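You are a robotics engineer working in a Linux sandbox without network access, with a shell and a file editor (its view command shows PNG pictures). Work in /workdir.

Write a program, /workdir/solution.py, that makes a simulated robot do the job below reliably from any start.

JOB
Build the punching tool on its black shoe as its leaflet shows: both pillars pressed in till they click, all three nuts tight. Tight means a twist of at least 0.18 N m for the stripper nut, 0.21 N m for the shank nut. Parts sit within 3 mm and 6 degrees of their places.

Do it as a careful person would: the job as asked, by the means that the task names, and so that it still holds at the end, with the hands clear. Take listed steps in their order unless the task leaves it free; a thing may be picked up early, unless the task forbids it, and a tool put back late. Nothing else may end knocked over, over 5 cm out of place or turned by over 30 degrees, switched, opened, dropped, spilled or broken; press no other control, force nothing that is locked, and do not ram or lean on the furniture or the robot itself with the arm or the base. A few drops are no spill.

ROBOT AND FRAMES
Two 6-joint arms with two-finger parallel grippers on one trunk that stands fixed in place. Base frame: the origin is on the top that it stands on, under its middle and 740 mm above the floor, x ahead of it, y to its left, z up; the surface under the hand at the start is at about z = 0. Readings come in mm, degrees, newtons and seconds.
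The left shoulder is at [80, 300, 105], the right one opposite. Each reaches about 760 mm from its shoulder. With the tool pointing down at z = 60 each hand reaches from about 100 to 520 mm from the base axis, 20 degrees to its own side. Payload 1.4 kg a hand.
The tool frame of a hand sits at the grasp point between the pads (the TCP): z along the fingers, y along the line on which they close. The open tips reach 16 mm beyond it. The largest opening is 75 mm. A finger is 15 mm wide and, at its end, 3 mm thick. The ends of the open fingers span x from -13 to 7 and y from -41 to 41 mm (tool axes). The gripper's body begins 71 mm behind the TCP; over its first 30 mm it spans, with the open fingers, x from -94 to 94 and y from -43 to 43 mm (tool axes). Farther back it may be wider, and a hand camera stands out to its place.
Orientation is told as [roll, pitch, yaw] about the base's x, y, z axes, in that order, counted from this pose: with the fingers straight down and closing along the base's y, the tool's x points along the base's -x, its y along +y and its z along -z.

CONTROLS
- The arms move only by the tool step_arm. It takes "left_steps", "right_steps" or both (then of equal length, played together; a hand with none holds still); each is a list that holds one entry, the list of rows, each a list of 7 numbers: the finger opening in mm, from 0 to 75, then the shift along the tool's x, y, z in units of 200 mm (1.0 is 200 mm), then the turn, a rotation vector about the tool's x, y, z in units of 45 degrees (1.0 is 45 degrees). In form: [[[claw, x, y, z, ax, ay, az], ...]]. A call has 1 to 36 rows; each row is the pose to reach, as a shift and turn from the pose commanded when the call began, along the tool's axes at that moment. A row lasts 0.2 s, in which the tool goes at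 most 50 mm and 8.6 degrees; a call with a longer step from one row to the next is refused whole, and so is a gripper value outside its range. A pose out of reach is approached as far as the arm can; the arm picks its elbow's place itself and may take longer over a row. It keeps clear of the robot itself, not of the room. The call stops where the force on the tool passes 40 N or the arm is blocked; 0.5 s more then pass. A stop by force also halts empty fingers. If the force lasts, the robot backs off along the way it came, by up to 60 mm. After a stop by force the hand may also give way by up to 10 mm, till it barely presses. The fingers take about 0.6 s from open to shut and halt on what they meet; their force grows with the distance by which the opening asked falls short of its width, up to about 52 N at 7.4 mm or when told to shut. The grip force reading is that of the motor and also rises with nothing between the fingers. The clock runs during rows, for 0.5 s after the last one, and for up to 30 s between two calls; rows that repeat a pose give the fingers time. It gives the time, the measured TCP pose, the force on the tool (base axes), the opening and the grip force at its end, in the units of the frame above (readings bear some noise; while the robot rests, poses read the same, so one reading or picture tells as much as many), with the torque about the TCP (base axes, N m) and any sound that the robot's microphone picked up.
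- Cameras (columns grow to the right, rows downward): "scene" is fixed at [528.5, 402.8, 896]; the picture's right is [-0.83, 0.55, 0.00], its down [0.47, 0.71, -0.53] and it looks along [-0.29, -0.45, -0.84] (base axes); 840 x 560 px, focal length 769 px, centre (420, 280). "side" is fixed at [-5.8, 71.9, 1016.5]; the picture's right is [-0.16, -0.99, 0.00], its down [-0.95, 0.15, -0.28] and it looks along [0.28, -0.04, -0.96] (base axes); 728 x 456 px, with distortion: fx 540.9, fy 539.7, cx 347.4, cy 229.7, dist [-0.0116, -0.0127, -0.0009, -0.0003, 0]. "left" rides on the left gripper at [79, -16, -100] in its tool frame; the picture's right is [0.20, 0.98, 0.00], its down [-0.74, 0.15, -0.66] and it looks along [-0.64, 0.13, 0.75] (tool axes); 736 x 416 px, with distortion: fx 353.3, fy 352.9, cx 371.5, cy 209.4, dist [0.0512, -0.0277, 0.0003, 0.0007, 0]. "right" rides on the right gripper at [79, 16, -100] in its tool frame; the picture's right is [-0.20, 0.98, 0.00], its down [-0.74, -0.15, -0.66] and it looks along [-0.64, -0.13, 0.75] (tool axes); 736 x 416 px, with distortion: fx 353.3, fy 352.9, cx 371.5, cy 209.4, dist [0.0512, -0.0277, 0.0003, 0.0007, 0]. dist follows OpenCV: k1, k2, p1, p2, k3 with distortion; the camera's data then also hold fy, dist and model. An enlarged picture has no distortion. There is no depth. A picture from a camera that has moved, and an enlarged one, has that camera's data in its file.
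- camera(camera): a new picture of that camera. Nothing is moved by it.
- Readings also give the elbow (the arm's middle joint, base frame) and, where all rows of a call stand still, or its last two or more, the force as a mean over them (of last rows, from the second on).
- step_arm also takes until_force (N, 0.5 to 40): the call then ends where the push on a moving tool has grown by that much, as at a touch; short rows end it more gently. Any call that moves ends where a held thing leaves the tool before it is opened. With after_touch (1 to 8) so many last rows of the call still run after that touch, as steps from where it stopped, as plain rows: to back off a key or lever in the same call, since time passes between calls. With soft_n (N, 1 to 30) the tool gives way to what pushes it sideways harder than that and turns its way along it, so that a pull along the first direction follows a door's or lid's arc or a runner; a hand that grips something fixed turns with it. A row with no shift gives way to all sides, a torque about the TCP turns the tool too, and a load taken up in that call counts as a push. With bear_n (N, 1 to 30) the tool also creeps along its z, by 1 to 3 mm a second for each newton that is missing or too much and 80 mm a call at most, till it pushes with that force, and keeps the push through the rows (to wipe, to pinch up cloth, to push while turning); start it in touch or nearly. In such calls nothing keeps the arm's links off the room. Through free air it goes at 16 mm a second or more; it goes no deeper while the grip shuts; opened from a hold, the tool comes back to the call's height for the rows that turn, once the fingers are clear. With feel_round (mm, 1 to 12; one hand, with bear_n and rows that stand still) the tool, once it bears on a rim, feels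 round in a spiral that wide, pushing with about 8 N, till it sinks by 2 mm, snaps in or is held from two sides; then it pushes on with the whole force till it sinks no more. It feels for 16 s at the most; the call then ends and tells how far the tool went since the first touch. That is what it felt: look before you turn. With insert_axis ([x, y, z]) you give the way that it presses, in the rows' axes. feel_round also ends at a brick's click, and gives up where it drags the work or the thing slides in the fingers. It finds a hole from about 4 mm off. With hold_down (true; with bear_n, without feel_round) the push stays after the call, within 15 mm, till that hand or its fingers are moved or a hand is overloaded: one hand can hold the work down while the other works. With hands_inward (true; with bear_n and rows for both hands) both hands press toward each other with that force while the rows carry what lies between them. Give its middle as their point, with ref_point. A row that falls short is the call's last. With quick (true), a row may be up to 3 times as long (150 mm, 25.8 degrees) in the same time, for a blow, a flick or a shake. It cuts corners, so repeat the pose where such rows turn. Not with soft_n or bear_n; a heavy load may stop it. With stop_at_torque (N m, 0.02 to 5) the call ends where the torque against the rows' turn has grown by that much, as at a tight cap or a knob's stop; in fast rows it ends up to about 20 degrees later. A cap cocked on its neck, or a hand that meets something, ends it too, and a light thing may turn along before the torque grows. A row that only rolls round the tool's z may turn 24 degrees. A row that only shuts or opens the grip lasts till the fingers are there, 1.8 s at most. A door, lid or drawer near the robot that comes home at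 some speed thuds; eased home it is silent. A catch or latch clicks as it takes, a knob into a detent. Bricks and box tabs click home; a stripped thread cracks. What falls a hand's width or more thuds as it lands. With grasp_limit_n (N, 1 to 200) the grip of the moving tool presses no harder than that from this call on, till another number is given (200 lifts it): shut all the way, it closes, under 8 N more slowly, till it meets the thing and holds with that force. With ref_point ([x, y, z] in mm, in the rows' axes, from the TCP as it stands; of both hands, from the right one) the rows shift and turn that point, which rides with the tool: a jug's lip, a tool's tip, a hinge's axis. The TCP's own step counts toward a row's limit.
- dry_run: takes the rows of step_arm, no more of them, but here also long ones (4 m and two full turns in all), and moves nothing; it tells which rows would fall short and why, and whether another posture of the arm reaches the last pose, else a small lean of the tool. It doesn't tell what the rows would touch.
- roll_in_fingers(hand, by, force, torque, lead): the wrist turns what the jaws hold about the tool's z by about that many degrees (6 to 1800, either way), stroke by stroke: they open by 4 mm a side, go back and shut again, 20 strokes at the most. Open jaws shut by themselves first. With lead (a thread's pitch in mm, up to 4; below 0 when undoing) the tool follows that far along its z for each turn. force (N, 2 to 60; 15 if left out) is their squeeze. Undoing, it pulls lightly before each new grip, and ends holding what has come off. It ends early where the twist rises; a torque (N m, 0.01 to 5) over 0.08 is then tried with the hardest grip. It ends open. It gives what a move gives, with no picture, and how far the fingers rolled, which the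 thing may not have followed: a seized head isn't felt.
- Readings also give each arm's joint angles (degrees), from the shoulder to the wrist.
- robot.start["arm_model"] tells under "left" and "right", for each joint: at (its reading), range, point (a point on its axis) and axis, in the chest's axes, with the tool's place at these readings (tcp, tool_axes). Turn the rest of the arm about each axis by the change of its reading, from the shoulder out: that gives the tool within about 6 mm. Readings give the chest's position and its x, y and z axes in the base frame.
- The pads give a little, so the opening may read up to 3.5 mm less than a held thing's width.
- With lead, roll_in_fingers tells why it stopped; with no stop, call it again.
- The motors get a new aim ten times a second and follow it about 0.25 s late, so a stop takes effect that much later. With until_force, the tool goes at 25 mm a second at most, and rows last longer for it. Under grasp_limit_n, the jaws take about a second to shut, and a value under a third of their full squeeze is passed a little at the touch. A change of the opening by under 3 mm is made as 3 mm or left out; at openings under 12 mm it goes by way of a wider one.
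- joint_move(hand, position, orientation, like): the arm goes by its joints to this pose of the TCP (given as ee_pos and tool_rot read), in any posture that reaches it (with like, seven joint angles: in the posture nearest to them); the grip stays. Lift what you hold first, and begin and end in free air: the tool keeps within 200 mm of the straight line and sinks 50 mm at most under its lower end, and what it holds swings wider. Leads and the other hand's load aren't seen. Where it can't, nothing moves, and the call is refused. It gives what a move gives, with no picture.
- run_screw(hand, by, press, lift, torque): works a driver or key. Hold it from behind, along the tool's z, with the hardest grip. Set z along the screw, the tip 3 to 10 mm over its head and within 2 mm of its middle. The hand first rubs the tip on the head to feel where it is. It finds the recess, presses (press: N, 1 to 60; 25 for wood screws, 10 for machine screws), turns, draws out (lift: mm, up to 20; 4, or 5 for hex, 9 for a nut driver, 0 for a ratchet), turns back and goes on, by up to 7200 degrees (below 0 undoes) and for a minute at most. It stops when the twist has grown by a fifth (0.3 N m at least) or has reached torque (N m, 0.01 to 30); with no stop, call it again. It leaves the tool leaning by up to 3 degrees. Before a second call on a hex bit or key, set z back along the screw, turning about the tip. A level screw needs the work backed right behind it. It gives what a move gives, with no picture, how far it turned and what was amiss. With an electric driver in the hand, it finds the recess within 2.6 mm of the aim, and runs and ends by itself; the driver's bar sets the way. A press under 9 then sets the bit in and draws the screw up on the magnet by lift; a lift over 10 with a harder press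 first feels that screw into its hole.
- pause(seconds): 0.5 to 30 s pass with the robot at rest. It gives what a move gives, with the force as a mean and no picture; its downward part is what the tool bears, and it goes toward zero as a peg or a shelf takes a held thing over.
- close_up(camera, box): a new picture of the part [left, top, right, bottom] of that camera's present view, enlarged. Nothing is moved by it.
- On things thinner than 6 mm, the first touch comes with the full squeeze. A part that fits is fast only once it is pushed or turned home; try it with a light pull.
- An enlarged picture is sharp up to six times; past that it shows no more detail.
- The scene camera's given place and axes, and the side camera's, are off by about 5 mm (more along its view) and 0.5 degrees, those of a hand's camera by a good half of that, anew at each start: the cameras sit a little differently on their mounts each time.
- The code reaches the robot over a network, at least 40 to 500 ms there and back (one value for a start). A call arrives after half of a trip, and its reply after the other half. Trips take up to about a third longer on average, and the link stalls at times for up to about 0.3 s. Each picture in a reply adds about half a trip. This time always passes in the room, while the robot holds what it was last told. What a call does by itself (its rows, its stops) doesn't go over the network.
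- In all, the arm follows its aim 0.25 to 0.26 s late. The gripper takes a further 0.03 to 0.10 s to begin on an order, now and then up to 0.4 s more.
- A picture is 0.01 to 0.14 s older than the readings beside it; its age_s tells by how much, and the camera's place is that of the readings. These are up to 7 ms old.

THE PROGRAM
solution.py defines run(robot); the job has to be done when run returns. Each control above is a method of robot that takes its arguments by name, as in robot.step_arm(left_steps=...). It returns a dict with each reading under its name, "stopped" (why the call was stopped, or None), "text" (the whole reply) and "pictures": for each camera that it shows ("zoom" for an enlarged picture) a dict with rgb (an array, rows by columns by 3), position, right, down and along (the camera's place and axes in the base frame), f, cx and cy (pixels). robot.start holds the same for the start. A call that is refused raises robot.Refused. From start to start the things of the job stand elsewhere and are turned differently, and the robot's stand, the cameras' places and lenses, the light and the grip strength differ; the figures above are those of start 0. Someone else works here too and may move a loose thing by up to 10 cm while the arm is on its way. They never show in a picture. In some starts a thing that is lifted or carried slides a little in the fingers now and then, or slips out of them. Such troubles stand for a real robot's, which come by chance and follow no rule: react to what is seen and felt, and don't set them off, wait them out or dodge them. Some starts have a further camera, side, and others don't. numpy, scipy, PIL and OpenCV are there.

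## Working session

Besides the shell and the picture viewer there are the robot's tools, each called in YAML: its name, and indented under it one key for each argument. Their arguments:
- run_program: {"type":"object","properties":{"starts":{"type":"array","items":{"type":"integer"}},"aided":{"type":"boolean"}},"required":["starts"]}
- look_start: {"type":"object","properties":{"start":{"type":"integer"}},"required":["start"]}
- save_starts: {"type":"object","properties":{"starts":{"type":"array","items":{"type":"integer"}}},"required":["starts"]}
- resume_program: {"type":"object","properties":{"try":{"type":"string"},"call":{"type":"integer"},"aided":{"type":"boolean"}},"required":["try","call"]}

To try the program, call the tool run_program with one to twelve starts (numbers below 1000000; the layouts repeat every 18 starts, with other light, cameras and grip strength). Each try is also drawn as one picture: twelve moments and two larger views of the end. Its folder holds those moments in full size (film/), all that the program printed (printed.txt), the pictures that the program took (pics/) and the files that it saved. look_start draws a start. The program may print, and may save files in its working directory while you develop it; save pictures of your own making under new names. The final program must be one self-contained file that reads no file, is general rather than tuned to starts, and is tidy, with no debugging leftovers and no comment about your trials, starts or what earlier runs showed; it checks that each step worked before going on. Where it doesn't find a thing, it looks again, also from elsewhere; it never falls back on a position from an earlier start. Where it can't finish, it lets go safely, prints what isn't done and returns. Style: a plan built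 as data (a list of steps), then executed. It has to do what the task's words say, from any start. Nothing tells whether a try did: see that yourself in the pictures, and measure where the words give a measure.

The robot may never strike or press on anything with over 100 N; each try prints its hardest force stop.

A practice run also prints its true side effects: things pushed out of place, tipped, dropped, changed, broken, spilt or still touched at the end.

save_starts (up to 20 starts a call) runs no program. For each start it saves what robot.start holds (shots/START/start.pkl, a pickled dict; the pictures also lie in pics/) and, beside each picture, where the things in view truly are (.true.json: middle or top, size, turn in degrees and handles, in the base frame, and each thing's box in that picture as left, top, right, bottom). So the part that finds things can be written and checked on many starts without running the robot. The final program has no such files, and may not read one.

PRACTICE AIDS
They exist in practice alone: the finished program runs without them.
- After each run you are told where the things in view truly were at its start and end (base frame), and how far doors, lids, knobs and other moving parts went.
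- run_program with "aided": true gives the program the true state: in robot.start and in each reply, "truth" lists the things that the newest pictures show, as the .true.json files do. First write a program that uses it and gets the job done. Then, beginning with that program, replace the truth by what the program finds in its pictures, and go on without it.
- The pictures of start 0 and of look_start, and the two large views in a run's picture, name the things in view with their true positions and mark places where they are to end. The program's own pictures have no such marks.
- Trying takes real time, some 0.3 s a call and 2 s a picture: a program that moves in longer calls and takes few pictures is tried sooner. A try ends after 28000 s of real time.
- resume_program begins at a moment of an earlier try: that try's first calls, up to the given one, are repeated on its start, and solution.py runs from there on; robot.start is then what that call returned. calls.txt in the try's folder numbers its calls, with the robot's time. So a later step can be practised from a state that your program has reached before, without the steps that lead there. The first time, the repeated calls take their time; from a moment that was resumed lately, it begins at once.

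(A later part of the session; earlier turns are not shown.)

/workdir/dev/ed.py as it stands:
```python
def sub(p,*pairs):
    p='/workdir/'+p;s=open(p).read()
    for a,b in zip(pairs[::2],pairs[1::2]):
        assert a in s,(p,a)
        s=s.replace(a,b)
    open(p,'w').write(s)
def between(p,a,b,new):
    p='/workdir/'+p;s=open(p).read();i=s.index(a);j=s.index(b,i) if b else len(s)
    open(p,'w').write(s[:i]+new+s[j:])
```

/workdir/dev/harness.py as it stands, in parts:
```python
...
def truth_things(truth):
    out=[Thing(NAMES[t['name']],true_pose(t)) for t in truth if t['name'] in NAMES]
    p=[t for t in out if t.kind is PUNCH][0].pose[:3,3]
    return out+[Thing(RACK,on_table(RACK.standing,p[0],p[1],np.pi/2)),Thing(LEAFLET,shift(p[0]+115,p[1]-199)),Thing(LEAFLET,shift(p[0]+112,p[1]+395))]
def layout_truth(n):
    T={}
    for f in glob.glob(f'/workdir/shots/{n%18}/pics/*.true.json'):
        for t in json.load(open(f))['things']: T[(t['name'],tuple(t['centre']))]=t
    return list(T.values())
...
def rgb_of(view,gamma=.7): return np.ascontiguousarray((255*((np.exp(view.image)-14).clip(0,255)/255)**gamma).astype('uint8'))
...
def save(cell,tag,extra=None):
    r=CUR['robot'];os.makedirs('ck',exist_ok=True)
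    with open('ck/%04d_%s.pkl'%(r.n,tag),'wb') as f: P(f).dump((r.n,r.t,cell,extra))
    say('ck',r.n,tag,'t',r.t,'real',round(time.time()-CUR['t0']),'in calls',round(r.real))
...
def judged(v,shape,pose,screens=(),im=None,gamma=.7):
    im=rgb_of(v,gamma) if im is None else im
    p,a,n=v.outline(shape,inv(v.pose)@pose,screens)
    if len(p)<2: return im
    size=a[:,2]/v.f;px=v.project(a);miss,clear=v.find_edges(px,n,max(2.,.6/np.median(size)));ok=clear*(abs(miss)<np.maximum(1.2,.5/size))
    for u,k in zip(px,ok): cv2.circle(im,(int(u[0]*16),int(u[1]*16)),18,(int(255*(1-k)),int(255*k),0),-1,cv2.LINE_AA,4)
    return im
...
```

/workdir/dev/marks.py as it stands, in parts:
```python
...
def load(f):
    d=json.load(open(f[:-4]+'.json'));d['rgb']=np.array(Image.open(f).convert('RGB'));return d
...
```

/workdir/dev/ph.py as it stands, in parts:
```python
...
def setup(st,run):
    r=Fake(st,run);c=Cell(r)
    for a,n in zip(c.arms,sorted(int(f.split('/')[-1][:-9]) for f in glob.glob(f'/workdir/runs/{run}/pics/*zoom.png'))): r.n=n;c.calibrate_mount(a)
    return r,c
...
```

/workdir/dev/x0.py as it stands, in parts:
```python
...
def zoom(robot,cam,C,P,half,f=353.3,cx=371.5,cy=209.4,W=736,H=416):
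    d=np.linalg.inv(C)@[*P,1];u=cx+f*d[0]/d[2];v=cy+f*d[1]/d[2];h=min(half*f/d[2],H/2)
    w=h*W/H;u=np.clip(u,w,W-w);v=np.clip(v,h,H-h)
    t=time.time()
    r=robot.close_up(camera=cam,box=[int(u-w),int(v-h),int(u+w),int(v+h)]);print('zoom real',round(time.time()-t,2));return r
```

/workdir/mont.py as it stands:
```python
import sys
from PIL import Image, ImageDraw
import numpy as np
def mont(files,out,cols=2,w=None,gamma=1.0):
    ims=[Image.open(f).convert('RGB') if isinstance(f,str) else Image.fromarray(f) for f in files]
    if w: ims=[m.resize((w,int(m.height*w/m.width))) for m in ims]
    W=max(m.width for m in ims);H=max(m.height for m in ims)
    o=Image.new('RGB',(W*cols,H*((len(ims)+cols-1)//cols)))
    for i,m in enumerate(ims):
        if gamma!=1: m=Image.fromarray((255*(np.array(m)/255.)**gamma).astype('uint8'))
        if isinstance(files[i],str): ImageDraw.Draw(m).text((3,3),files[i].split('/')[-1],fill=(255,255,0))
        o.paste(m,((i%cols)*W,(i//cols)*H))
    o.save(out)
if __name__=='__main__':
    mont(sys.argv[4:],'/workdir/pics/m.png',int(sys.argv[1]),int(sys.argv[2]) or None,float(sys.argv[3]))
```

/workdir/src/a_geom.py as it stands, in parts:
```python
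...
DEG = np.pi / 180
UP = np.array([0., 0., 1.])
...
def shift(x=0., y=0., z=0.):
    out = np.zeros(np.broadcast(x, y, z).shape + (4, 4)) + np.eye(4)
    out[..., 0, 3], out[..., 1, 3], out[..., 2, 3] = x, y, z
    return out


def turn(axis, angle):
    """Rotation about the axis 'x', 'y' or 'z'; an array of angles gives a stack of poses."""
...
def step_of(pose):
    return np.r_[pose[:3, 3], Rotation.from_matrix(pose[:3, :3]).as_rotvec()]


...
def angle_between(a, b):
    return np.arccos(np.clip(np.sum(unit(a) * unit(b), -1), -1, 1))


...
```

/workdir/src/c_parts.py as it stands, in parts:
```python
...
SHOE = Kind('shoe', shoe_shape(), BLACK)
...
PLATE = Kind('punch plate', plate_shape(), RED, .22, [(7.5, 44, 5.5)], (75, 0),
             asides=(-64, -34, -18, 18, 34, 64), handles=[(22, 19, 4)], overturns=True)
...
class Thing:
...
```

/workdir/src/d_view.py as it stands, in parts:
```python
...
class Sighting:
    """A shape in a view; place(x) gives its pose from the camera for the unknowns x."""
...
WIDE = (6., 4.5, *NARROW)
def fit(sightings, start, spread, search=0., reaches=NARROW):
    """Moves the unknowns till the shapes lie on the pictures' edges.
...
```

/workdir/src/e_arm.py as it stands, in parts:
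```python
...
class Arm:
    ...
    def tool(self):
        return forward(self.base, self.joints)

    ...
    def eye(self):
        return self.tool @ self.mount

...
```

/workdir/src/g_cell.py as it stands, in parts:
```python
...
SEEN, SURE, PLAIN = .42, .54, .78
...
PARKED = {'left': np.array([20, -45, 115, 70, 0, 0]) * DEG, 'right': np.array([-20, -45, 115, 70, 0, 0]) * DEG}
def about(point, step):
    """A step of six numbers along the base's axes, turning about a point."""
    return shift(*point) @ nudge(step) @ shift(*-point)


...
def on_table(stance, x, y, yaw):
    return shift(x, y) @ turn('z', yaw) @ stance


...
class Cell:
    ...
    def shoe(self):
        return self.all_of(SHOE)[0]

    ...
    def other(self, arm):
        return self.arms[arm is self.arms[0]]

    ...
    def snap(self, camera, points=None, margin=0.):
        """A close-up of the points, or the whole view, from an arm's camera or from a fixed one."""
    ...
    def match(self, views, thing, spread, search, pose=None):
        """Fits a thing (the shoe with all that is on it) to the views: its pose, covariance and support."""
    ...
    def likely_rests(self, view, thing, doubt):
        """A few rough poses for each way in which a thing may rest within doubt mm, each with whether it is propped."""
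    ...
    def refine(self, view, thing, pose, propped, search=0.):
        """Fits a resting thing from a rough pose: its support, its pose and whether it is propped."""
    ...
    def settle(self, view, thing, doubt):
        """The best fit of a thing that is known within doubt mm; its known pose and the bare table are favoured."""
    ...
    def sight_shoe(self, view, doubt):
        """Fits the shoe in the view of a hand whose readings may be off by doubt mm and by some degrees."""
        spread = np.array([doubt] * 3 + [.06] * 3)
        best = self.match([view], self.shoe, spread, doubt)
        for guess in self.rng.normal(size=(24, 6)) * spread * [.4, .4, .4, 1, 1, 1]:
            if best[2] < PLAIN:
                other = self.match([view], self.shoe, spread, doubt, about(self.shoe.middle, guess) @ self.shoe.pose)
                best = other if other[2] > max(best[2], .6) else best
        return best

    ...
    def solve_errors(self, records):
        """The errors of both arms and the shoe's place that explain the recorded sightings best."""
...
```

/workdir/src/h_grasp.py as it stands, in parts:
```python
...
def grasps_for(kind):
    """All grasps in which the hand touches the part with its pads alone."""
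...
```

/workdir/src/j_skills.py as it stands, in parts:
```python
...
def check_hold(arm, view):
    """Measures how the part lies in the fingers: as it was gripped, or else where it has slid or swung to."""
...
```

```bash
cd /workdir && cat > dev/rcal.py <<'EOF'
from ph import *
for st in map(int,sys.argv[1:]):
    run=f'077_start{st}'
    r,c=setup(st,run);T=truth_things(layout_truth(st));c.things+=[t for t in T if t.kind is SHOE];records=[]
    N=sorted(int(f.split('/')[-1][:-9]) for f in glob.glob(f'/workdir/runs/{run}/pics/*zoom.png'))[2:]
    N=[n for n in N[:24] if json.load(open(f'/workdir/runs/{run}/pics/{n:03d}_zoom.json'))['position'][2]<700]
    out=[];t=time.process_time()
    for a,ns in zip(c.arms,(N[:7],N[7:14])):
        known=len(records);c.other(a).motors=PARKED[c.other(a).name]
        for n in ns:
            r.n=n;doubt=40. if len(records)-known<2 else 18.;v=c.snap(a,c.shoe.corners)
            p1,_,s1=c.match([v],c.shoe,[doubt]*3+[.06]*3,doubt)
            pose,cov,s=c.sight_shoe(v,doubt)
            out.append('%.2f'%s if s==s1 else '%.2f>%.2f(%.1f)'%(s1,s,norm(p1[:3,3]-pose[:3,3])))
            if s>.5:
                records.append((a,a.motors+a.slack,inv(v.pose)@pose,inv(v.pose)@shift(*Thing(SHOE,pose).middle),cov));c.solve_errors(records)
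    print(st,' '.join(out),'%.0fs'%(time.process_time()-t),(c.anchor[:2,3]-[t for t in truth_things(layout_truth(st)) if t.kind is SHOE][0].pose[:2,3]).round(1),flush=True)
EOF
(dev/py /workdir/dev/rcal.py 167 174 175 176 177 178 > /tmp/a.txt 2>&1 &  dev/py /workdir/dev/rcal.py 179 180 181 182 183 184 > /tmp/b.txt 2>&1; wait); cat /tmp/a.txt /tmp/b.txt
```

```text
167 0.75>0.75(0.2) 0.72>0.72(0.2) 0.72>0.73(0.1) 0.78 0.73>0.75(0.2) 0.71>0.72(0.1) 0.71>0.72(0.0) 0.88 0.83 0.83 0.77>0.78(0.1) 0.78>0.78(0.0) 0.76>0.77(0.2) 0.87 26s [ 6.9 -4.8]
174 0.82 0.80 0.81 0.83 0.84 0.86 0.85 0.88 0.85 0.88 0.77>0.79(0.1) 0.87 0.77>0.79(0.5) 0.87 16s [4.  2.1]
/workdir/src/d_view.py:27: RuntimeWarning: invalid value encountered in cast
  return np.rint(np.r_[middle - half, middle + half]).astype(int).tolist()
Traceback (most recent call last):
  File "/workdir/dev/rcal.py", line 17, in <module>
    print(st,' '.join(out),'%.0fs'%(time.process_time()-t),(c.anchor[:2,3]-[t for t in truth_things(layout_truth(st)) if t.kind is SHOE][0].pose[:2,3]).round(1),flush=True)
                                                            ~~~~~~~~^^^^^^
TypeError: 'NoneType' object is not subscriptable
/workdir/src/d_view.py:27: RuntimeWarning: invalid value encountered in cast
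  return np.rint(np.r_[middle - half, middle + half]).astype(int).tolist()
Traceback (most recent call last):
  File "/workdir/dev/rcal.py", line 17, in <module>
    print(st,' '.join(out),'%.0fs'%(time.process_time()-t),(c.anchor[:2,3]-[t for t in truth_things(layout_truth(st)) if t.kind is SHOE][0].pose[:2,3]).round(1),flush=True)
                                                            ~~~~~~~~^^^^^^
TypeError: 'NoneType' object is not subscriptable
```

```bash
cd /workdir && for s in 175 179; do python3 - <<EOF
import glob,json
N=sorted(glob.glob('runs/077_start$s/pics/*zoom.json'),key=lambda f:int(f.split('/')[-1][:-10]))[:24]
print([(f.split('/')[-1][:3],[round(v) for v in json.load(open(f))['position']]) for f in N])
EOF
done; grep -n "def spot_shoe" -B2 -A62 src/gs_survey.py
```

```text
[('001', [319, 280, 210]), ('004', [324, -281, 218]), ('008', [309, -92, 1464]), ('009', [-389, 475, 627]), ('010', [309, -92, 1464]), ('012', [-389, 475, 627]), ('016', [228, 5, 227]), ('020', [128, -103, 204]), ('023', [260, -107, 274]), ('027', [247, -228, 285]), ('031', [316, 24, 193]), ('034', [420, 35, 212]), ('038', [310, -76, 317]), ('044', [186, -294, 221]), ('048', [375, -315, 230]), ('052', [408, -88, 289]), ('056', [189, -218, 215]), ('060', [192, -117, 246]), ('064', [324, -220, 289]), ('068', [312, -28, 182]), ('074', [295, 286, 372]), ('078', [207, 197, 351]), ('081', [61, 108, 257]), ('085', [249, 75, 254])]
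[('001', [320, 280, 211]), ('004', [323, -280, 220]), ('008', [-567, 676, 596]), ('009', [32, 432, 830]), ('010', [-567, 676, 596]), ('012', [32, 432, 830]), ('016', [230, -77, 189]), ('020', [161, -144, 224]), ('023', [123, -226, 189]), ('027', [175, -122, 241]), ('030', [300, -101, 297]), ('034', [408, -17, 216]), ('037', [284, -116, 229]), ('044', [159, -316, 261]), ('048', [110, -232, 240]), ('051', [101, -251, 208]), ('055', [245, -313, 218]), ('059', [309, -336, 237]), ('063', [244, -191, 296]), ('066', [320, -131, 225]), ('073', [209, 190, 320]), ('076', [211, 202, 346]), ('079', [117, 26, 387]), ('083', [268, 157, 339])]
267-
268-
269:def spot_shoe(cell, known, refused=()):
270-    for views in overviews(cell):
271-        for shoe in likely_things(views, SHOE, known, refused=refused):
272-            return shoe
273-    raise Trouble('the shoe is not found')
274-
275-
276-def spot_leaflet(cell):
277-    """Finds the leaflet that stands behind the shoe."""
278-    for views in overviews(cell):
279-        likely = []
280-        for leaflet in likely_things(views, LEAFLET, cell.things):
281-            ahead, aside, _ = leaflet.pose[:3, 3] - cell.shoe.middle
282-            if ahead > 0 and abs(aside) < 350 and all(norm(leaflet.middle - other.middle) > 40 for other in likely):
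283-                likely.append(leaflet)
284-        trials = [[fit_leaflet(cell, [view], leaflet) for view in views] for leaflet in likely[:4]]
285-        fits = max(trials, key=lambda fits: sum(support ** 4 for support, _ in fits), default=[])
286-        poses = [pose for support, pose in fits if support > max(SURE, *(other - .08 for other, _ in fits))]
287-        if poses:
288-            return Thing(LEAFLET, mean_pose(poses))
289-    raise Trouble('the leaflet is not found')
290-
291-
292-def find_shoe_again(cell):
293-    """Looks for a shoe that is no longer where it was."""
294-    shoe = cell.shoe
295-    look = functools.partial(cell.look_at, thing=shoe, doubt=16, enough=(SEEN + SURE) / 2)
296-    if not inspect(cell, shoe, look, tries=3):
297-        found = spot_shoe(cell, [thing for thing in cell.things if thing.seat is None and thing is not shoe]).pose
298-        cell.move_thing(shoe, found if found[:3, 0] @ shoe.pose[:3, 0] > 0 else found @ turn('z', np.pi))
299-        if not inspect(cell, shoe, look, tries=3):
300-            raise Trouble('the shoe is not found')
301-    cell.anchor, cell.shoe_in_doubt = levelled(shoe), False
302-
303-
304-def get_bearings(cell):
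305-    """Finds the shoe and the leaflet, and learns on the shoe by how much the arms' readings are off."""
306-    doubted = cell.all_of(SHOE)
307-    cell.things = [thing for thing in cell.things if thing.kind in (POLE, FOOT)]
308-    for arm in cell.arms:
309-        cell.calibrate_mount(arm)
310-        cell.park(arm)
311-    cell.things.append(spot_shoe(cell, cell.things, doubted))
312-    cell.things.append(spot_leaflet(cell))
313-    x = cell.things[-1].pose[0, 3] - 15
314-    cell.fences.update({BACKDROP: shift(x), WALL: shift(x + LEAFLET.size[0])})
315-    records = []
316-    for arm in cell.arms:
317-        cell.calibrate(arm, records)
318-        cell.park(arm)
```

```bash
cd /workdir && sed -i 's/\[2\]<700/[2]<450/' dev/rcal.py && (dev/py /workdir/dev/rcal.py 175 176 177 178 184 > /tmp/a.txt 2>&1 &  dev/py /workdir/dev/rcal.py 179 180 181 182 183 > /tmp/b.txt 2>&1; wait); cat /tmp/a.txt /tmp/b.txt
```

```text
175 0.84 0.77>0.78(0.0) 0.75>0.76(0.1) 0.80 0.89 0.83 0.83 0.86 0.88 0.81 0.87 0.82 0.88 0.86 18s [-3.4 -3.5]
176 0.76>0.76(0.0) 0.83 0.82 0.83 0.83 0.79 0.70>0.73(0.3) 0.81 0.79 0.80 0.86 0.70>0.71(0.1) 0.75>0.76(0.1) 0.76>0.76(0.3) 21s [-0.3  0.3]
177 0.88 0.86 0.83 0.86 0.80 0.76>0.80(2.0) 0.84 0.81 0.83 0.85 0.78>0.78(0.0) 0.77>0.78(0.4) 0.71>0.73(0.1) 0.77>0.78(0.2) 18s [-0.5 -0.7]
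178 0.90 0.85 0.87 0.85 0.83 0.82 0.84 0.88 0.86 0.87 0.83 0.88 0.86 0.81 14s [ 6.2 -1.5]
184 0.74>0.74(0.1) 0.70>0.71(0.1) 0.80 0.85 0.70>0.71(0.2) 0.83 0.74>0.76(0.3) 0.86 0.80 0.69>0.70(0.3) 0.85 0.83 0.85 0.81 23s [-3.7 -1.1]
179 0.81 0.81 0.88 0.87 0.81 0.84 0.82 0.81 0.88 0.86 0.69>0.69(0.1) 0.81 0.83 0.86 16s [-2.9 -3. ]
180 0.75>0.77(0.4) 0.71>0.71(0.0) 0.80 0.70>0.70(0.0) 0.64>0.64(0.3) 0.70>0.71(0.1) 0.74>0.74(0.1) 0.76>0.77(0.0) 0.71>0.72(0.4) 0.74>0.74(0.0) 0.70>0.71(0.2) 0.72>0.72(0.2) 0.72>0.74(0.2) 0.74>0.76(0.3) 32s [ 1.3 -1.5]
181 0.82 0.79 0.87 0.84 0.80 0.79 0.88 0.85 0.80 0.81 0.84 0.89 0.83 0.77>0.77(0.0) 17s [-3.4 -3. ]
182 0.84 0.82 0.75>0.76(0.1) 0.87 0.85 0.85 0.81 0.48>0.87(11.7) 0.85 0.82 0.82 0.86 0.79 0.83 16s [ 8.3 -2.3]
183 0.80 0.63>0.63(0.6) 0.64>0.64(0.1) 0.79 0.66>0.67(0.1) 0.72>0.73(0.1) 0.70>0.70(0.2) 0.76>0.78(0.5) 0.86 0.88 0.78>0.78(0.1) 0.83 0.88 0.82 23s [9.2 0.7]
```

```bash
cd /workdir && cat > /tmp/e.py <<'EOF'
from ed import *
sub('src/g_cell.py','if best[2] < PLAIN:','if best[2] < .7:')
EOF
dev/py /tmp/e.py; cat src/h_grasp.py | head -50; cat > dev/r183.py <<'EOF'
from ph import *
r,c=setup(183,'077_start183');a=c.arms[0];ims=[]
for n in (710,730):
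    r.n=n;v=c.snap(a,np.zeros((2,3)))
    tilt=angle_between(a.tool[:3,2],-UP);res=[]
    for g in grasps_for(PLATE):
      for flip in (0,np.pi):
        if abs(abs(g.tilt)-tilt)<6*DEG:
            hold=inv(turn('z',flip)@g.hand);middle=hold[:3,:3]@PLATE.middle+hold[:3,3]
            s=Sighting(v,PLATE.shape,(),lambda x:inv(a.mount)@about(middle,x)@hold);x,_=fit([s],np.zeros(6),[4,2,4,.008,.015,.015],4)
            res.append((s.support,s.count,x,about(middle,x)@hold,g))
            print(n,round(tilt/DEG),round(g.tilt/DEG),g.width,flip,'%.2f'%s.support,s.count,x)
    b=max(res,key=lambda t:t[0])
    f=f'/tmp/h{n}.png';Image.fromarray(judged(v,PLATE.shape,a.tool@b[3])).save(f);ims.append(f)
    f=f'/tmp/g{n}.png';Image.fromarray(rgb_of(v,.5)).save(f);ims.append(f)
os.system('/workdir/dev/py /workdir/mont.py 2 736 1 '+' '.join(ims))
EOF
dev/py /workdir/dev/r183.py
```

```text
# ---------------------------------------------------------------- choosing grasps

APPROACH, HOVER = 50., 15.
# How the open fingers may come round a part: their opening beyond its width, their offset from its middle,
# and by how much a finger's back may brush a neighbour of a low part.
ENTRIES = [(20, 0, 0), (13, 0, 0), (8, 0, 0), (8, -3, 0), (8, 3, 0), (8, -3, 3.5), (8, 3, 3.5)]


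class Grasp:
    """A way to hold a kind of part: at one of its grips or aside from it, leaning about the line of closing."""

    def __init__(self, kind, height, width, depth, tilt, aside=0.):
        self.kind, self.width, self.tilt, self.aside = kind, width, tilt, aside
        self.makeshift = aside or (height, width, depth) in kind.handles
        along, across = (aside, 0) if kind.round else (0, aside)
        tips = 1.5 + depth * abs(np.cos(tilt)) + 6 * abs(np.sin(tilt))  # they must not stick out beyond the part
        height = max(height + along, tips) if np.cos(tilt) > -.01 else min(height + along, kind.size[2] - tips)
        self.hand = shift(x=across, z=height) @ turn('y', tilt) @ TOOL_DOWN @ shift(z=depth - 16)
        self.blind = kind is PUNCH and abs(tilt - 35 * DEG) < 19 * DEG  # its head hides its shaft from the camera


@functools.cache
def grasps_for(kind):
    """All grasps in which the hand touches the part with its pads alone."""
    tilts = np.arange(-135, 136, 5 if kind is SHANK else 7.5) * DEG
    holds = [(grip, 0) for grip in (*kind.grips, *kind.handles)] + [(kind.grips[0], aside) for aside in kind.asides]
    grasps = [Grasp(kind, *grip, tilt, aside) for (grip, aside), tilt in itertools.product(holds, tilts)]

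    def fits(grasp):
        balls = hand_balls('left', grasp.width + 2)
        return (kind.shape.distance(carry(grasp.hand, balls[:, :3])) > balls[:, 3]).all()
    return list(filter(fits, grasps))


def crowding(arm, q, things, openings, offset, brush):
    """What the nearness of other things costs, for pairs of joint angles and the hand offset along its closing."""
    centres, radii = body_balls(arm, q, *openings)
    centres += offset * forward(arm.base, q)[..., None, :3, 1]
    gap, floor = gaps(centres, radii, things), centres[..., 2] - radii
    fingers = gap[..., radii < 6].min((0, 2))
    body = np.minimum(gap, floor)[..., radii > 6].min((0, 2))
    cost = 4 * np.exp(-fingers.clip(0) / 2.5) - fingers.clip(-9, 0) + 4 * np.exp(-body.clip(0) / 7)
    return np.where((fingers > .3 - brush) & (body > 2) & (floor.min((0, 2)) > .2), cost, np.inf)


class Options:
    """How well an arm can hold a part at a pose, for each grasp and each spin round the part's axis.

710 15 -15 44 0 0.38 237 [ 0.28  0.01  0.76  0.   -0.    0.02]
710 15 -15 44 3.141592653589793 0.37 245 [-1.71  0.16 -2.42  0.   -0.    0.02]
710 15 15 44 0 0.50 220 [-0.78  0.17  1.88 -0.    0.01  0.  ]
710 15 15 44 3.141592653589793 0.50 216 [ 0.57  0.17  2.25 -0.    0.01  0.  ]
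710 15 -15 19 0 0.37 225 [ 0.84 -0.69 -0.58  0.    0.    0.02]
710 15 -15 19 3.141592653589793 0.36 225 [ 0.58 -0.74 -0.05  0.    0.    0.02]
710 15 15 19 0 0.38 226 [-1.65 -0.4  -4.13 -0.   -0.01  0.  ]
710 15 15 19 3.141592653589793 0.38 226 [-1.54 -0.38 -4.27 -0.   -0.    0.  ]
710 15 -15 44 0 0.42 282 [ 1.64 -1.59  1.41  0.   -0.    0.02]
710 15 -15 44 3.141592653589793 0.42 282 [ 1.72 -1.58  1.37  0.   -0.    0.02]
710 15 15 44 0 0.58 195 [ 1.91 -0.1   3.   -0.    0.    0.  ]
710 15 15 44 3.141592653589793 0.58 195 [ 1.91 -0.09  2.99  0.    0.    0.  ]
710 15 -15 44 0 0.46 282 [-3.29 -0.62 -3.4   0.   -0.    0.03]
710 15 -15 44 3.141592653589793 0.42 281 [-1.14 -0.56 -4.05  0.   -0.01  0.03]
710 15 15 44 0 0.50 212 [-1.76  0.01  1.81 -0.    0.01  0.  ]
710 15 15 44 3.141592653589793 0.50 213 [-1.52  0.02  1.88  0.    0.    0.  ]
710 15 -15 44 0 0.37 280 [ 0.11 -0.45  1.75  0.    0.    0.02]
710 15 -15 44 3.141592653589793 0.33 280 [-0.04 -0.41  0.83  0.   -0.    0.02]
710 15 15 44 0 0.49 224 [-1.19  0.09  1.83 -0.    0.01  0.  ]
710 15 15 44 3.141592653589793 0.51 224 [-1.25  0.09  1.77 -0.    0.01  0.  ]
710 15 -15 44 0 0.39 205 [ 0.4   0.33  0.78  0.   -0.    0.02]
710 15 -15 44 3.141592653589793 0.39 207 [-0.8   0.32  0.23  0.    0.    0.02]
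710 15 15 44 0 0.41 185 [ 0.49  0.14  1.45  0.   -0.    0.  ]
710 15 15 44 3.141592653589793 0.42 185 [ 0.52  0.16  1.48  0.   -0.    0.  ]
710 15 -15 44 0 0.38 180 [0.49 0.37 0.81 0.   0.   0.01]
710 15 -15 44 3.141592653589793 0.37 180 [0.46 0.37 0.77 0.   0.   0.01]
710 15 15 44 0 0.42 166 [-1.01  0.2   1.05  0.    0.    0.  ]
710 15 15 44 3.141592653589793 0.41 165 [-0.39  0.18  1.23  0.    0.    0.  ]
710 15 -15 44 0 0.30 158 [-0.83  0.53  0.36  0.    0.    0.  ]
710 15 -15 44 3.141592653589793 0.29 158 [-0.71  0.51  0.26  0.    0.    0.  ]
710 15 15 44 0 0.36 112 [ 0.82  0.23  1.4  -0.    0.    0.  ]
710 15 15 44 3.141592653589793 0.36 111 [ 1.04  0.27  1.48 -0.    0.    0.  ]
730 30 -30 44 0 0.24 259 [ 1.21 -0.3   0.98  0.    0.    0.  ]
730 30 -30 44 3.141592653589793 0.22 258 [ 1.77 -0.01 -0.34  0.   -0.    0.  ]
730 30 30 44 0 0.49 188 [ 0.86  0.09  2.91 -0.    0.01  0.  ]
730 30 30 44 3.141592653589793 0.48 188 [ 0.87  0.09  2.93 -0.    0.01  0.  ]
730 30 30 19 0 0.40 198 [ 1.51 -0.35 -3.96  0.   -0.   -0.  ]
730 30 30 19 3.141592653589793 0.38 200 [ 1.18 -0.39 -3.51  0.   -0.   -0.  ]
730 30 -30 44 0 0.31 231 [ 2.26 -0.15  1.41 -0.   -0.    0.  ]
730 30 -30 44 3.141592653589793 0.31 226 [-0.09 -0.24  2.36  0.    0.    0.  ]
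730 30 30 44 0 0.52 132 [-3.81 -0.03  0.2   0.    0.    0.  ]
730 30 30 44 3.141592653589793 0.53 132 [-3.8  -0.03  0.28  0.    0.    0.  ]
730 30 -30 44 0 0.29 250 [-0.34 -0.95  1.25  0.    0.    0.  ]
730 30 -30 44 3.141592653589793 0.27 250 [-0.   -0.92  1.01  0.   -0.    0.  ]
730 30 30 44 0 0.56 175 [-3.01 -0.03  0.62 -0.    0.    0.  ]
730 30 30 44 3.141592653589793 0.54 176 [-2.91 -0.04  0.65 -0.    0.    0.  ]
730 30 -30 44 0 0.24 266 [ 1.55 -0.18  0.77  0.    0.    0.  ]
730 30 -30 44 3.141592653589793 0.24 261 [ 0.16 -0.5  -0.35  0.   -0.    0.  ]
730 30 30 44 0 0.46 191 [-2.85  0.    0.63 -0.    0.    0.  ]
730 30 30 44 3.141592653589793 0.44 202 [ 0.6   0.01  2.62 -0.    0.    0.  ]
730 30 -30 44 0 0.25 232 [ 0.31 -0.02 -0.24  0.    0.    0.01]
730 30 -30 44 3.141592653589793 0.26 228 [ 1.75  0.18 -1.01  0.    0.    0.01]
730 30 30 44 0 0.46 183 [-1.88  0.03  0.73 -0.    0.    0.  ]
730 30 30 44 3.141592653589793 0.48 186 [-2.93  0.09  0.28 -0.    0.    0.  ]
730 30 -30 44 0 0.27 206 [-0.56 -0.09 -0.17  0.    0.    0.01]
730 30 -30 44 3.141592653589793 0.27 207 [-0.51  0.04 -0.15  0.    0.    0.01]
730 30 30 44 0 0.40 167 [-1.47  0.05  0.74 -0.   -0.    0.  ]
730 30 30 44 3.141592653589793 0.44 169 [-3.96  0.11 -0.48 -0.    0.    0.  ]
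730 30 -30 44 0 0.28 171 [-1.86  0.13  0.72  0.    0.    0.  ]
730 30 -30 44 3.141592653589793 0.29 171 [-1.99  0.09  0.67  0.    0.    0.  ]
730 30 30 44 0 0.38 136 [-5.83  0.17 -1.67 -0.    0.    0.  ]
730 30 30 44 3.141592653589793 0.40 135 [-6.06  0.21 -1.8  -0.    0.    0.  ]
```

View /workdir/pics/m.png

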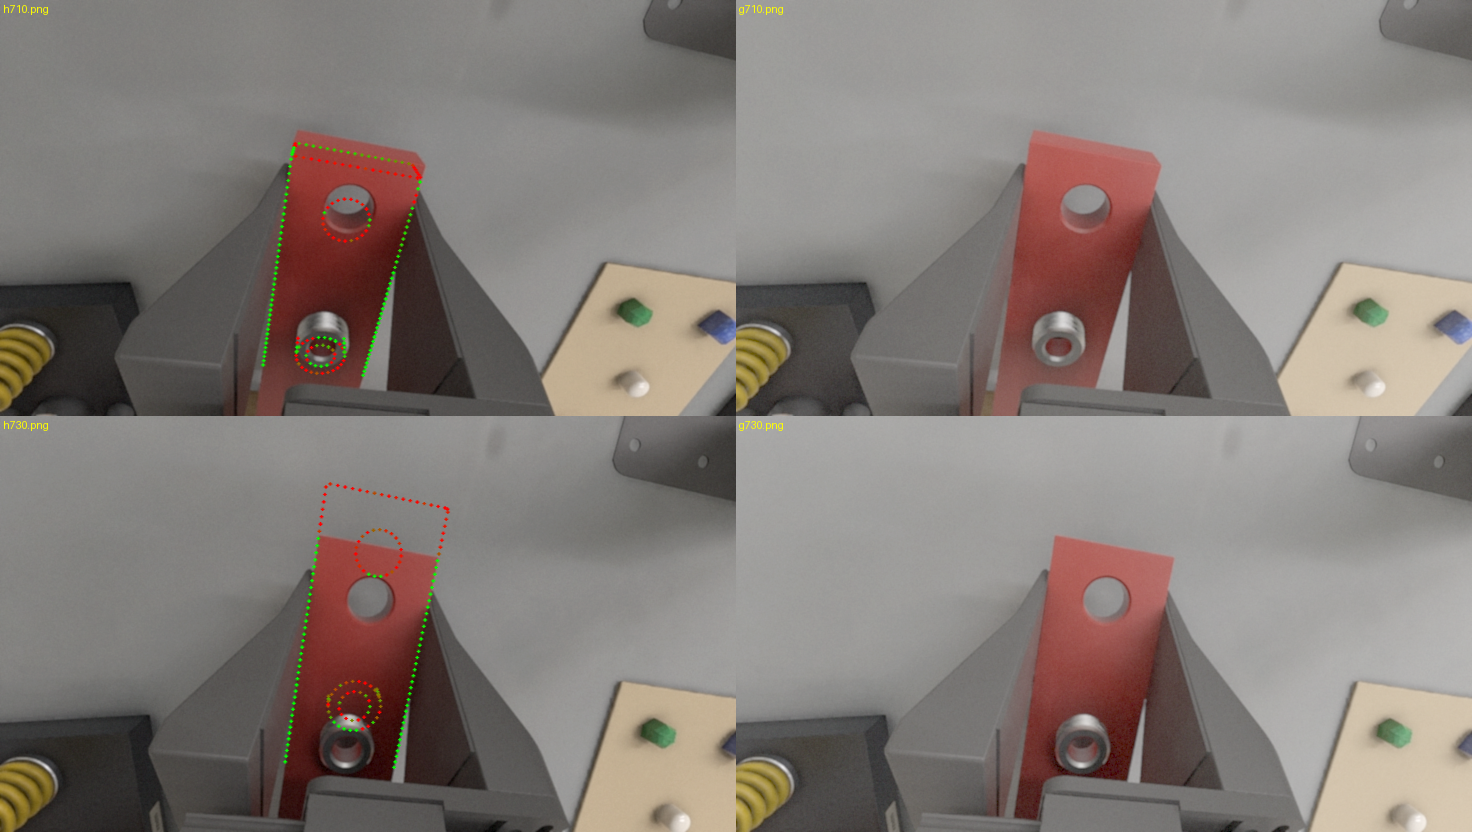

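```bash
cd /workdir && cat runs/077_start183/printed.txt; ls runs/077_start183/pics | grep png | awk -F_ '$1>690 && $1<800' | tr '\n' ' '; grep -n "PLATE = " -A3 src/c_parts.py; grep -n "def plate_shape" -A16 src/c_parts.py; cat dev/span.sh
```

```text
put on the second stripper nut: the stripper nut has slipped out of the fingers
stand the first pillar in its bore: the left hand has no room to hold the pillar
slide the punch plate onto the pillars: the punch plate is not seen in the fingers
slide the punch plate onto the pillars: the punch plate is not seen in the fingers
The punching tool is built.
698_zoom.png 704_zoom.png 710_zoom.png 724_zoom.png 730_zoom.png 744_zoom.png 749_zoom.png 752_zoom.png 753_zoom.png 759_zoom.png 765_zoom.png 771_zoom.png 774_zoom.png 786_zoom.png 790_zoom.png 796_zoom.png 114:PLATE = Kind('punch plate', plate_shape(), RED, .22, [(7.5, 44, 5.5)], (75, 0),
115-             asides=(-64, -34, -18, 18, 34, 64), handles=[(22, 19, 4)], overturns=True)
116-PUNCH = Kind('punch', Shape(1.).lathe([(4, 0), (4, 11), (5, 11), (5, 55), (7.55, 55), (7.55, 64), (6.8, 65)],
117-                                      rings=(4, 5, 6)).ring(4, 0, weight=2),
25:def plate_shape():
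26-    shape = boss_shape().block((-75, -22, 0), (75, 22, 16)).ring(5.6, 26).ring(5.2, 0)
27-    for z, x in itertools.product((0, 16), (-BORE_X, BORE_X)):
28-        shape.ring(8.3, z, x)
29-    return shape
30-
31-
32-def nut_shape():
33-    """The edge of its boss counts most, since only that tells its underside from its top."""
34-    shape = Shape(1.5).lathe([(7.9, 0), (7.9, 4.6), (12.85, 4.6), (12.85, 13.5), (12.4, 14)], rings=(1, 2, 4))
35-    return shape.ring(3.9, 14).ring(4.3, 0).ring(7.9, 0, weight=4)
36-
37-
38-def spring_shape():
39-    shape = Shape(1.5).lathe([(13, 3.5), (13, 41)], rings=())
40-    shape.corners[:, 2] = np.repeat([0, 44], 4)
41-    for z, bulge in itertools.product((3.5, 41.2), (-2, 2)):
#!/bin/bash
# span.sh run from to cols width [every]
f=(); i=0; for p in $(ls /workdir/runs/$1/pics/*.png | sort -V); do n=$(basename $p); n=$((10#${n%%_*})); if [ $n -ge $2 -a $n -le $3 ]; then [ $((i % ${6:-1})) = 0 ] && f+=($p); i=$((i+1)); fi; done
echo ${#f[@]}; /workdir/dev/py /workdir/mont.py ${4:-5} ${5:-360} .7 "${f[@]}"
```

```bash
cd /workdir && cat > dev/r183.py <<'EOF'
from ph import *
r,c=setup(183,'077_start183');a=c.arms[0];ims=[];rng=np.random.default_rng(0)
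print('mount',step_of(inv(a.given_mount)@a.mount))
for n in (710,730):
    r.n=n;a.width=43.4;v=c.snap(a,np.zeros((2,3)))
    tilt=angle_between(a.tool[:3,2],-UP);res=[]
    gs=[g for g in grasps_for(PLATE) if abs(abs(g.tilt)-tilt)<6*DEG and g.width==44 and not g.aside]
    for g in gs:
        for k in range(150):
            hold=inv(g.hand);middle=hold[:3,:3]@PLATE.middle+hold[:3,3]
            s=Sighting(v,PLATE.shape,(),lambda x:inv(a.mount)@about(middle,x)@hold);x,_=fit([s],rng.normal(size=6)*[12,0,8,0,.15,0]*(k>0),[8,2,8,.03,.15,.03],4,WIDE)
            res.append((s.support,s.count,x,about(middle,x)@hold,g))
        a.held=Thing(PLATE,np.eye(4));a.gripped=inv(g.hand);a.grasp=g
        try: check_hold(a,v);print('check_hold ok',g.tilt/DEG,step_of(g.hand@a.hold))
        except Trouble as e: print(g.tilt/DEG,e)
    for b in sorted(res,key=lambda t:-t[0])[:2][::-1]: print(n,'%.2f'%b[0],b[1],b[4].tilt/DEG,b[2][:3],b[2][3:]/DEG,'in part frame',step_of(b[4].hand@b[3]))
    f=f'/tmp/h{n}.png';Image.fromarray(judged(v,PLATE.shape,a.tool@b[3])).save(f);ims.append(f)
os.system('/workdir/dev/py /workdir/mont.py 2 736 1 '+' '.join(ims)+' '+' '.join(f'/workdir/runs/077_start183/pics/{n}_zoom.png' for n in (704,724)))
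EOF
dev/py /workdir/dev/r183.py
```

```text
mount [ 1.82 -1.77 -1.2   0.    0.    0.  ]
-14.999999999999998 the punch plate is not seen in the fingers
14.999999999999998 the punch plate is not seen in the fingers
710 0.41 214 -14.999999999999998 [-29.91   0.58 -12.61] [ 0.38 -3.32  1.09] in part frame [26.38  0.55 19.94 -0.   -0.06 -0.02]
710 0.42 164 14.999999999999998 [1.03 0.32 2.59] [0.66 1.65 0.12] in part frame [-2.04  0.17 -2.22 -0.01  0.03  0.  ]Traceback (most recent call last):
  File "/workdir/dev/r183.py", line 5, in <module>
    r.n=n;a.width=43.4;v=c.snap(a,np.zeros((2,3)))
                         ~~~~~~^^^^^^^^^^^^^^^^^^^
  File "/workdir/src/g_cell.py", line 261, in snap
    camera.locate(view)
    ~~~~~~~~~~~~~^^^^^^
  File "/workdir/src/e_arm.py", line 135, in locate
    self.take_reading(view.given @ inv(self.given_mount))
    ~~~~~~~~~~~~~~~~~^^^^^^^^^^^^^^^^^^^^^^^^^^^^^^^^^^^^
  File "/workdir/src/e_arm.py", line 83, in take_reading
    self.held.pose = self.tool @ self.hold
                     ~~~~~~~~~~^~~~~~~~~~~
ValueError: matmul: Input operand 1 does not have enough dimensions (has 0, gufunc core with signature (n?,k),(k,m?)->(n?,m?) requires 1)
```

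View /workdir/pics/m.png

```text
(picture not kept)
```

```bash
cd /workdir && cat > dev/r183.py <<'EOF'
from ph import *
r,c=setup(183,'077_start183');a=c.arms[0];ims=[];rng=np.random.default_rng(0)
for n in (710,730):
    a.held=None;r.n=n;a.width=43.4;v=c.snap(a,np.zeros((2,3)))
    tilt=angle_between(a.tool[:3,2],-UP);res=[]
    print('tool',a.tool[:3,3],[t['centre'] for t in layout_truth(183) if t['name']=='punch plate'])
    gs=[g for g in grasps_for(PLATE) if abs(g.tilt-tilt)<6*DEG and g.width==44]
    for g in gs:
        for k in range(40):
            hold=inv(g.hand);middle=np.array([0,0,10.])
            s=Sighting(v,PLATE.shape,(),lambda x:inv(a.mount)@about(middle,x)@hold);x,_=fit([s],rng.normal(size=6)*[5,0,3,0,.3,0]*(k>0),[8,2,8,.03,.15,.03],4,WIDE)
            res.append((s.support,s.count,x,about(middle,x)@hold,g))
        a.held=Thing(PLATE,np.eye(4));a.hold=a.gripped=inv(g.hand);a.grasp=g
        try: check_hold(a,v);print('check_hold ok',g.aside,step_of(g.hand@a.hold))
        except Trouble as e: print(g.aside,e)
    for b in sorted(res,key=lambda t:-t[0])[:3][::-1]: print(n,'%.2f'%b[0],b[1],b[4].aside,b[2][:3],b[2][3:]/DEG)
    f=f'/tmp/h{n}.png';Image.fromarray(judged(v,PLATE.shape,a.tool@b[3])).save(f);ims.append(f)
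os.system('/workdir/dev/py /workdir/mont.py 2 600 1 '+' '.join(ims)+' '+' '.join(f'/workdir/runs/077_start183/pics/{n}_zoom.png' for n in (704,724)))
EOF
dev/py /workdir/dev/r183.py; sed -n 50,80p src/h_grasp.py
```

```text
tool [172.32  88.4   57.26] [[170.0, -396.0, 13.0]]
0 the punch plate is not seen in the fingers
check_hold ok -64 [-7.41 -0.36 -1.59 -0.   -0.   -0.01]
check_hold ok -34 [22.44 -0.31 -1.7  -0.    0.01 -0.01]
-18 the punch plate is not seen in the fingers
18 the punch plate is not seen in the fingers
34 the punch plate is not seen in the fingers
64 the punch plate is not seen in the fingers
710 0.67 141 -64 [6.69 0.16 3.92] [-0.56 -0.74  0.46]
710 0.68 143 -64 [6.81 0.11 3.52] [-0.46 -0.25  0.41]
710 0.70 143 -64 [6.81 0.11 3.5 ] [-0.44 -0.14  0.38]
tool [176.84  85.34  55.78] [[170.0, -396.0, 13.0]]
0 the punch plate is not seen in the fingers
check_hold ok -64 [-9.55 -0.17  1.29 -0.   -0.04 -0.  ]
check_hold ok -34 [20.27 -0.18  0.92 -0.   -0.03 -0.  ]
-18 the punch plate is not seen in the fingers
18 the punch plate is not seen in the fingers
34 the punch plate is not seen in the fingers
64 the punch plate is not seen in the fingers
730 0.68 93 -64 [ 8.02 -0.03  5.9 ] [-0.16 -2.13  0.13]
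730 0.68 92 -64 [7.45 0.12 6.65] [-0.57 -3.98  0.11]
730 0.69 94 -64 [ 8.07 -0.05  5.83] [-0.13 -1.98  0.13]

    rise is how far the hand has to move off from there: straight up if it carries the part.
    """

    def __init__(self, arm, grasps, pose, things, rise, carried):
        kind, upright = grasps[0].kind, abs(pose[2, 2]) > .9
        spins = np.arange(0, 360, 15 if kind.round and upright else 180) * DEG
        if kind.round and not upright:
            spins = (spins + np.array([[0], [-15], [15]]) * DEG).ravel()
        tools = pose @ turn('z', spins) @ np.array([grasp.hand for grasp in grasps])[:, None]
        ends = [shift(z=z) @ tools for z in (kind.drop / 2, rise)] if carried else [tools, backed_off(tools, rise)]
        q = joints_for(arm.base, np.array(ends))
        spare = arm.spare(q).min(0)
        within_reach = (spare > 2 * DEG) & (tools[..., 2, 2] < -.1)
        widths = np.array([[grasp.width] for grasp in grasps])
        entries = np.array([(9, 0, 0)] if carried else ENTRIES[:-2] if upright and kind.size[2] > 30 else ENTRIES)
        costs = np.full((len(entries), *spare.shape), np.inf)
        for (cost, (play, offset, brush)), width in itertools.product(zip(costs, entries), np.unique(widths)):
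            least = 8 / play + abs(offset) + 3 * brush
            live = within_reach & (widths == width) & (costs.min(0) > least)
            if live.any():
                cost[live] = least + crowding(arm, q[:, live], things, (width, width + play), offset, brush)
        play, offset, _ = np.moveaxis(entries[costs.argmin(0)], -1, 0)
        self.tools, self.opening = tools @ shift(y=offset), widths + play
        self.detour = np.nan_to_num(abs(q[1] - arm.joints).max(-1))
        self.cost = (costs.min(0) + 3 * np.exp(-spare.clip(0) / (6 * DEG)) + 2 * (1 + tools[..., 2, 2])
                     + 12 * tools[..., 2, 1] ** 2 + 6 * (1 + (tools @ arm.mount)[..., 2, 2]) ** 2)
        self.best = self.cost.min(1)
```

```bash
cd /workdir && dev/span.sh 077_start183 640 800 5 360
```

```text
25
```

View /workdir/pics/m.png

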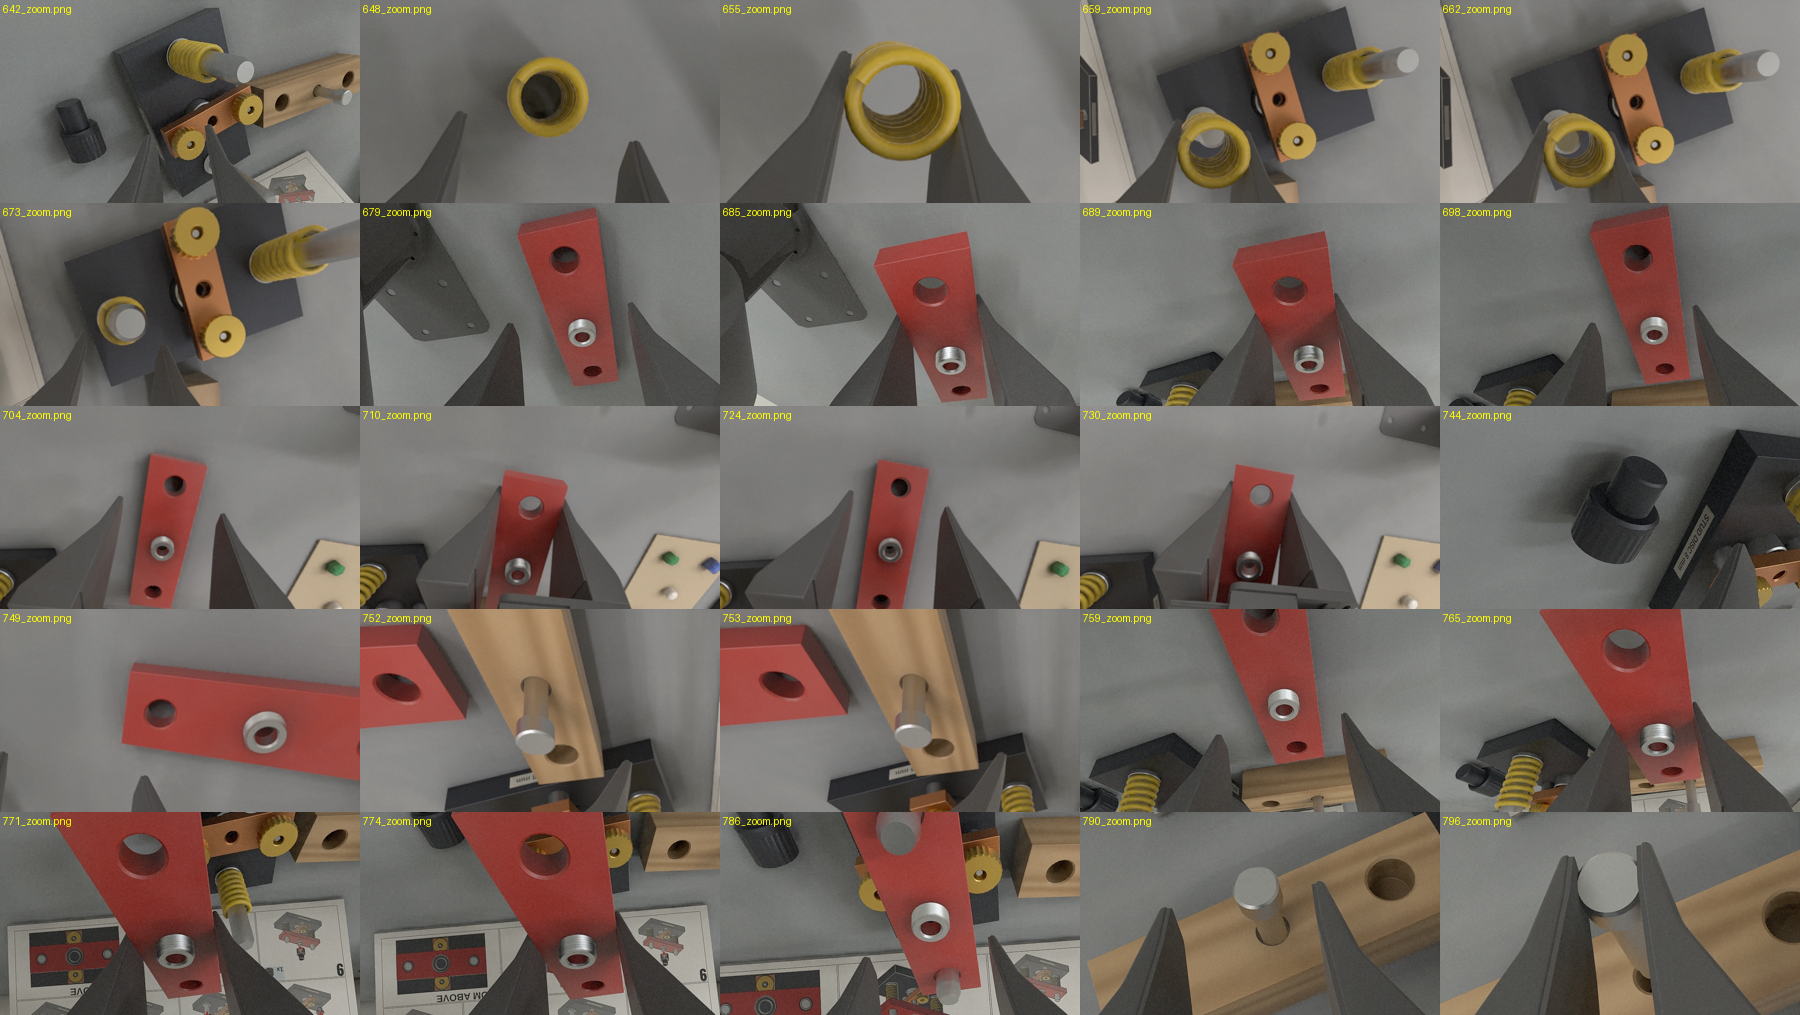

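```bash
cd /workdir && cat > dev/r183.py <<'EOF'
from ph import *
st=183;run='077_start183'
r,c=setup(st,run);T=truth_things(layout_truth(st));c.things+=[t for t in T if t.kind is SHOE];records=[]
N=sorted(int(f.split('/')[-1][:-9]) for f in glob.glob(f'/workdir/runs/{run}/pics/*zoom.png'))[2:]
N=[n for n in N[:24] if json.load(open(f'/workdir/runs/{run}/pics/{n:03d}_zoom.json'))['position'][2]<450]
for a,ns in zip(c.arms,(N[:7],N[7:14])):
    known=len(records);c.other(a).motors=PARKED[c.other(a).name]
    for n in ns:
        r.n=n;doubt=40. if len(records)-known<2 else 18.;v=c.snap(a,c.shoe.corners)
        pose,cov,s=c.sight_shoe(v,doubt)
        records.append((a,a.motors+a.slack,inv(v.pose)@pose,inv(v.pose)@shift(*Thing(SHOE,pose).middle),cov));c.solve_errors(records)
ims=[]
for n,k,w in((698,1,54),(704,0,64),(724,0,64),(749,0,54),(759,1,64)):
    a=c.arms[k];c.other(a).motors=PARKED[c.other(a).name];a.width=w;r.n=n;v=c.snap(a,np.zeros((2,3)))
    best=None
    for yaw in range(0,180,15):
        t=Thing(PLATE,on_table(PLATE.standing,200,50,yaw*DEG))
        for pose,propped in c.likely_rests(v,t,60):
            if not propped and pose[2,2]>0:
                f=c.refine(v,t,pose,False)
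                if best is None or f[0]>best[0]: best=f
    p=best[1];print(n,'true %.2f'%best[0],p[:3,3],np.arctan2(p[1,0],p[0,0])/DEG,'tool',a.tool[:3,3],'in plate',(inv(p)@a.tool)[:3,3])
    for trust in (0,.1):
      for d in (0,-56,56):
        t=Thing(PLATE,p@shift(d));t.trust=trust;s=c.settle(v,t,12);print('   from',d,trust,'%.2f'%s[0],(inv(p)@s[1])[:3,3],round(s[1][2,2],2),s[2])
EOF
dev/py /workdir/dev/r183.py; grep -n "BORE_X" src/c_parts.py | head -2; sed -n 288,306p src/g_cell.py
```

```text
Still running in the background as job /tmp/bash_jobs.1000/5299c6910660 (pid 26828).
```

```bash
cat /tmp/bash_jobs.1000/5299c6910660/stdout /tmp/bash_jobs.1000/5299c6910660/stderr; free -m; kill -- -$(cat /tmp/bash_jobs.1000/5299c6910660/pid); cd /workdir; grep -n "BORE_X" src/c_parts.py | head -2; sed -n 286,306p src/g_cell.py
```

```text
               total        used        free      shared  buff/cache   available
Mem:            3984         505        3339          13         396        3479
Swap:              0           0           0
5:SHOE_TOP, STUD_Y, BORE_X = 20., 30., 55.
11:        shape.ring(8.2, SHOE_TOP, sign * BORE_X)
        support = joint_support(sightings, 30)
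        if thing.kind.grips or thing.kind is RACK:  # the edge of something else must not pass for the whole
            support = min(support, sightings[0].even_support(.25 if thing.kind.grips else .1))
        return about(pivot, x) @ pose, covariance, support

    def likely_rests(self, view, thing, doubt):
        """A few rough poses for each way in which a thing may rest within doubt mm, each with whether it is propped."""
        kind, back, screens = thing.kind, inv(view.pose), self.screens(view, thing)
        steps = np.arange(-doubt, doubt + .1, 1.5)
        level = np.stack(np.meshgrid(steps, steps, 0.), -1).reshape(-1, 3)
        scale = max(2, round(1.3 * view.f / norm(thing.middle - view.pose[:3, 3])))
        relief = Relief(other for other in self.things if kind.grips and other is not thing
                        and gaps(thing.middle[None], doubt + kind.size.max() / 2, [other])[0] < 0)
        ways, starts = [], collections.defaultdict(list)
        for flat in ways_to_rest(thing, doubt / 50):
            ways.append((flat, level))
            if kind.size[2] < 50 or thing.on_its_side:
                ways += relief.drape(kind, flat, level)
            for lean in (-.22, .22) if kind is PILLAR and thing.on_its_side else ():  # on a part not yet found
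                ways.append((about(Thing(kind, flat).middle, np.r_[0, 0, 0, lean * np.cross(UP, flat[:3, 2])]) @ flat,
                             level + abs(lean) * kind.middle))
```

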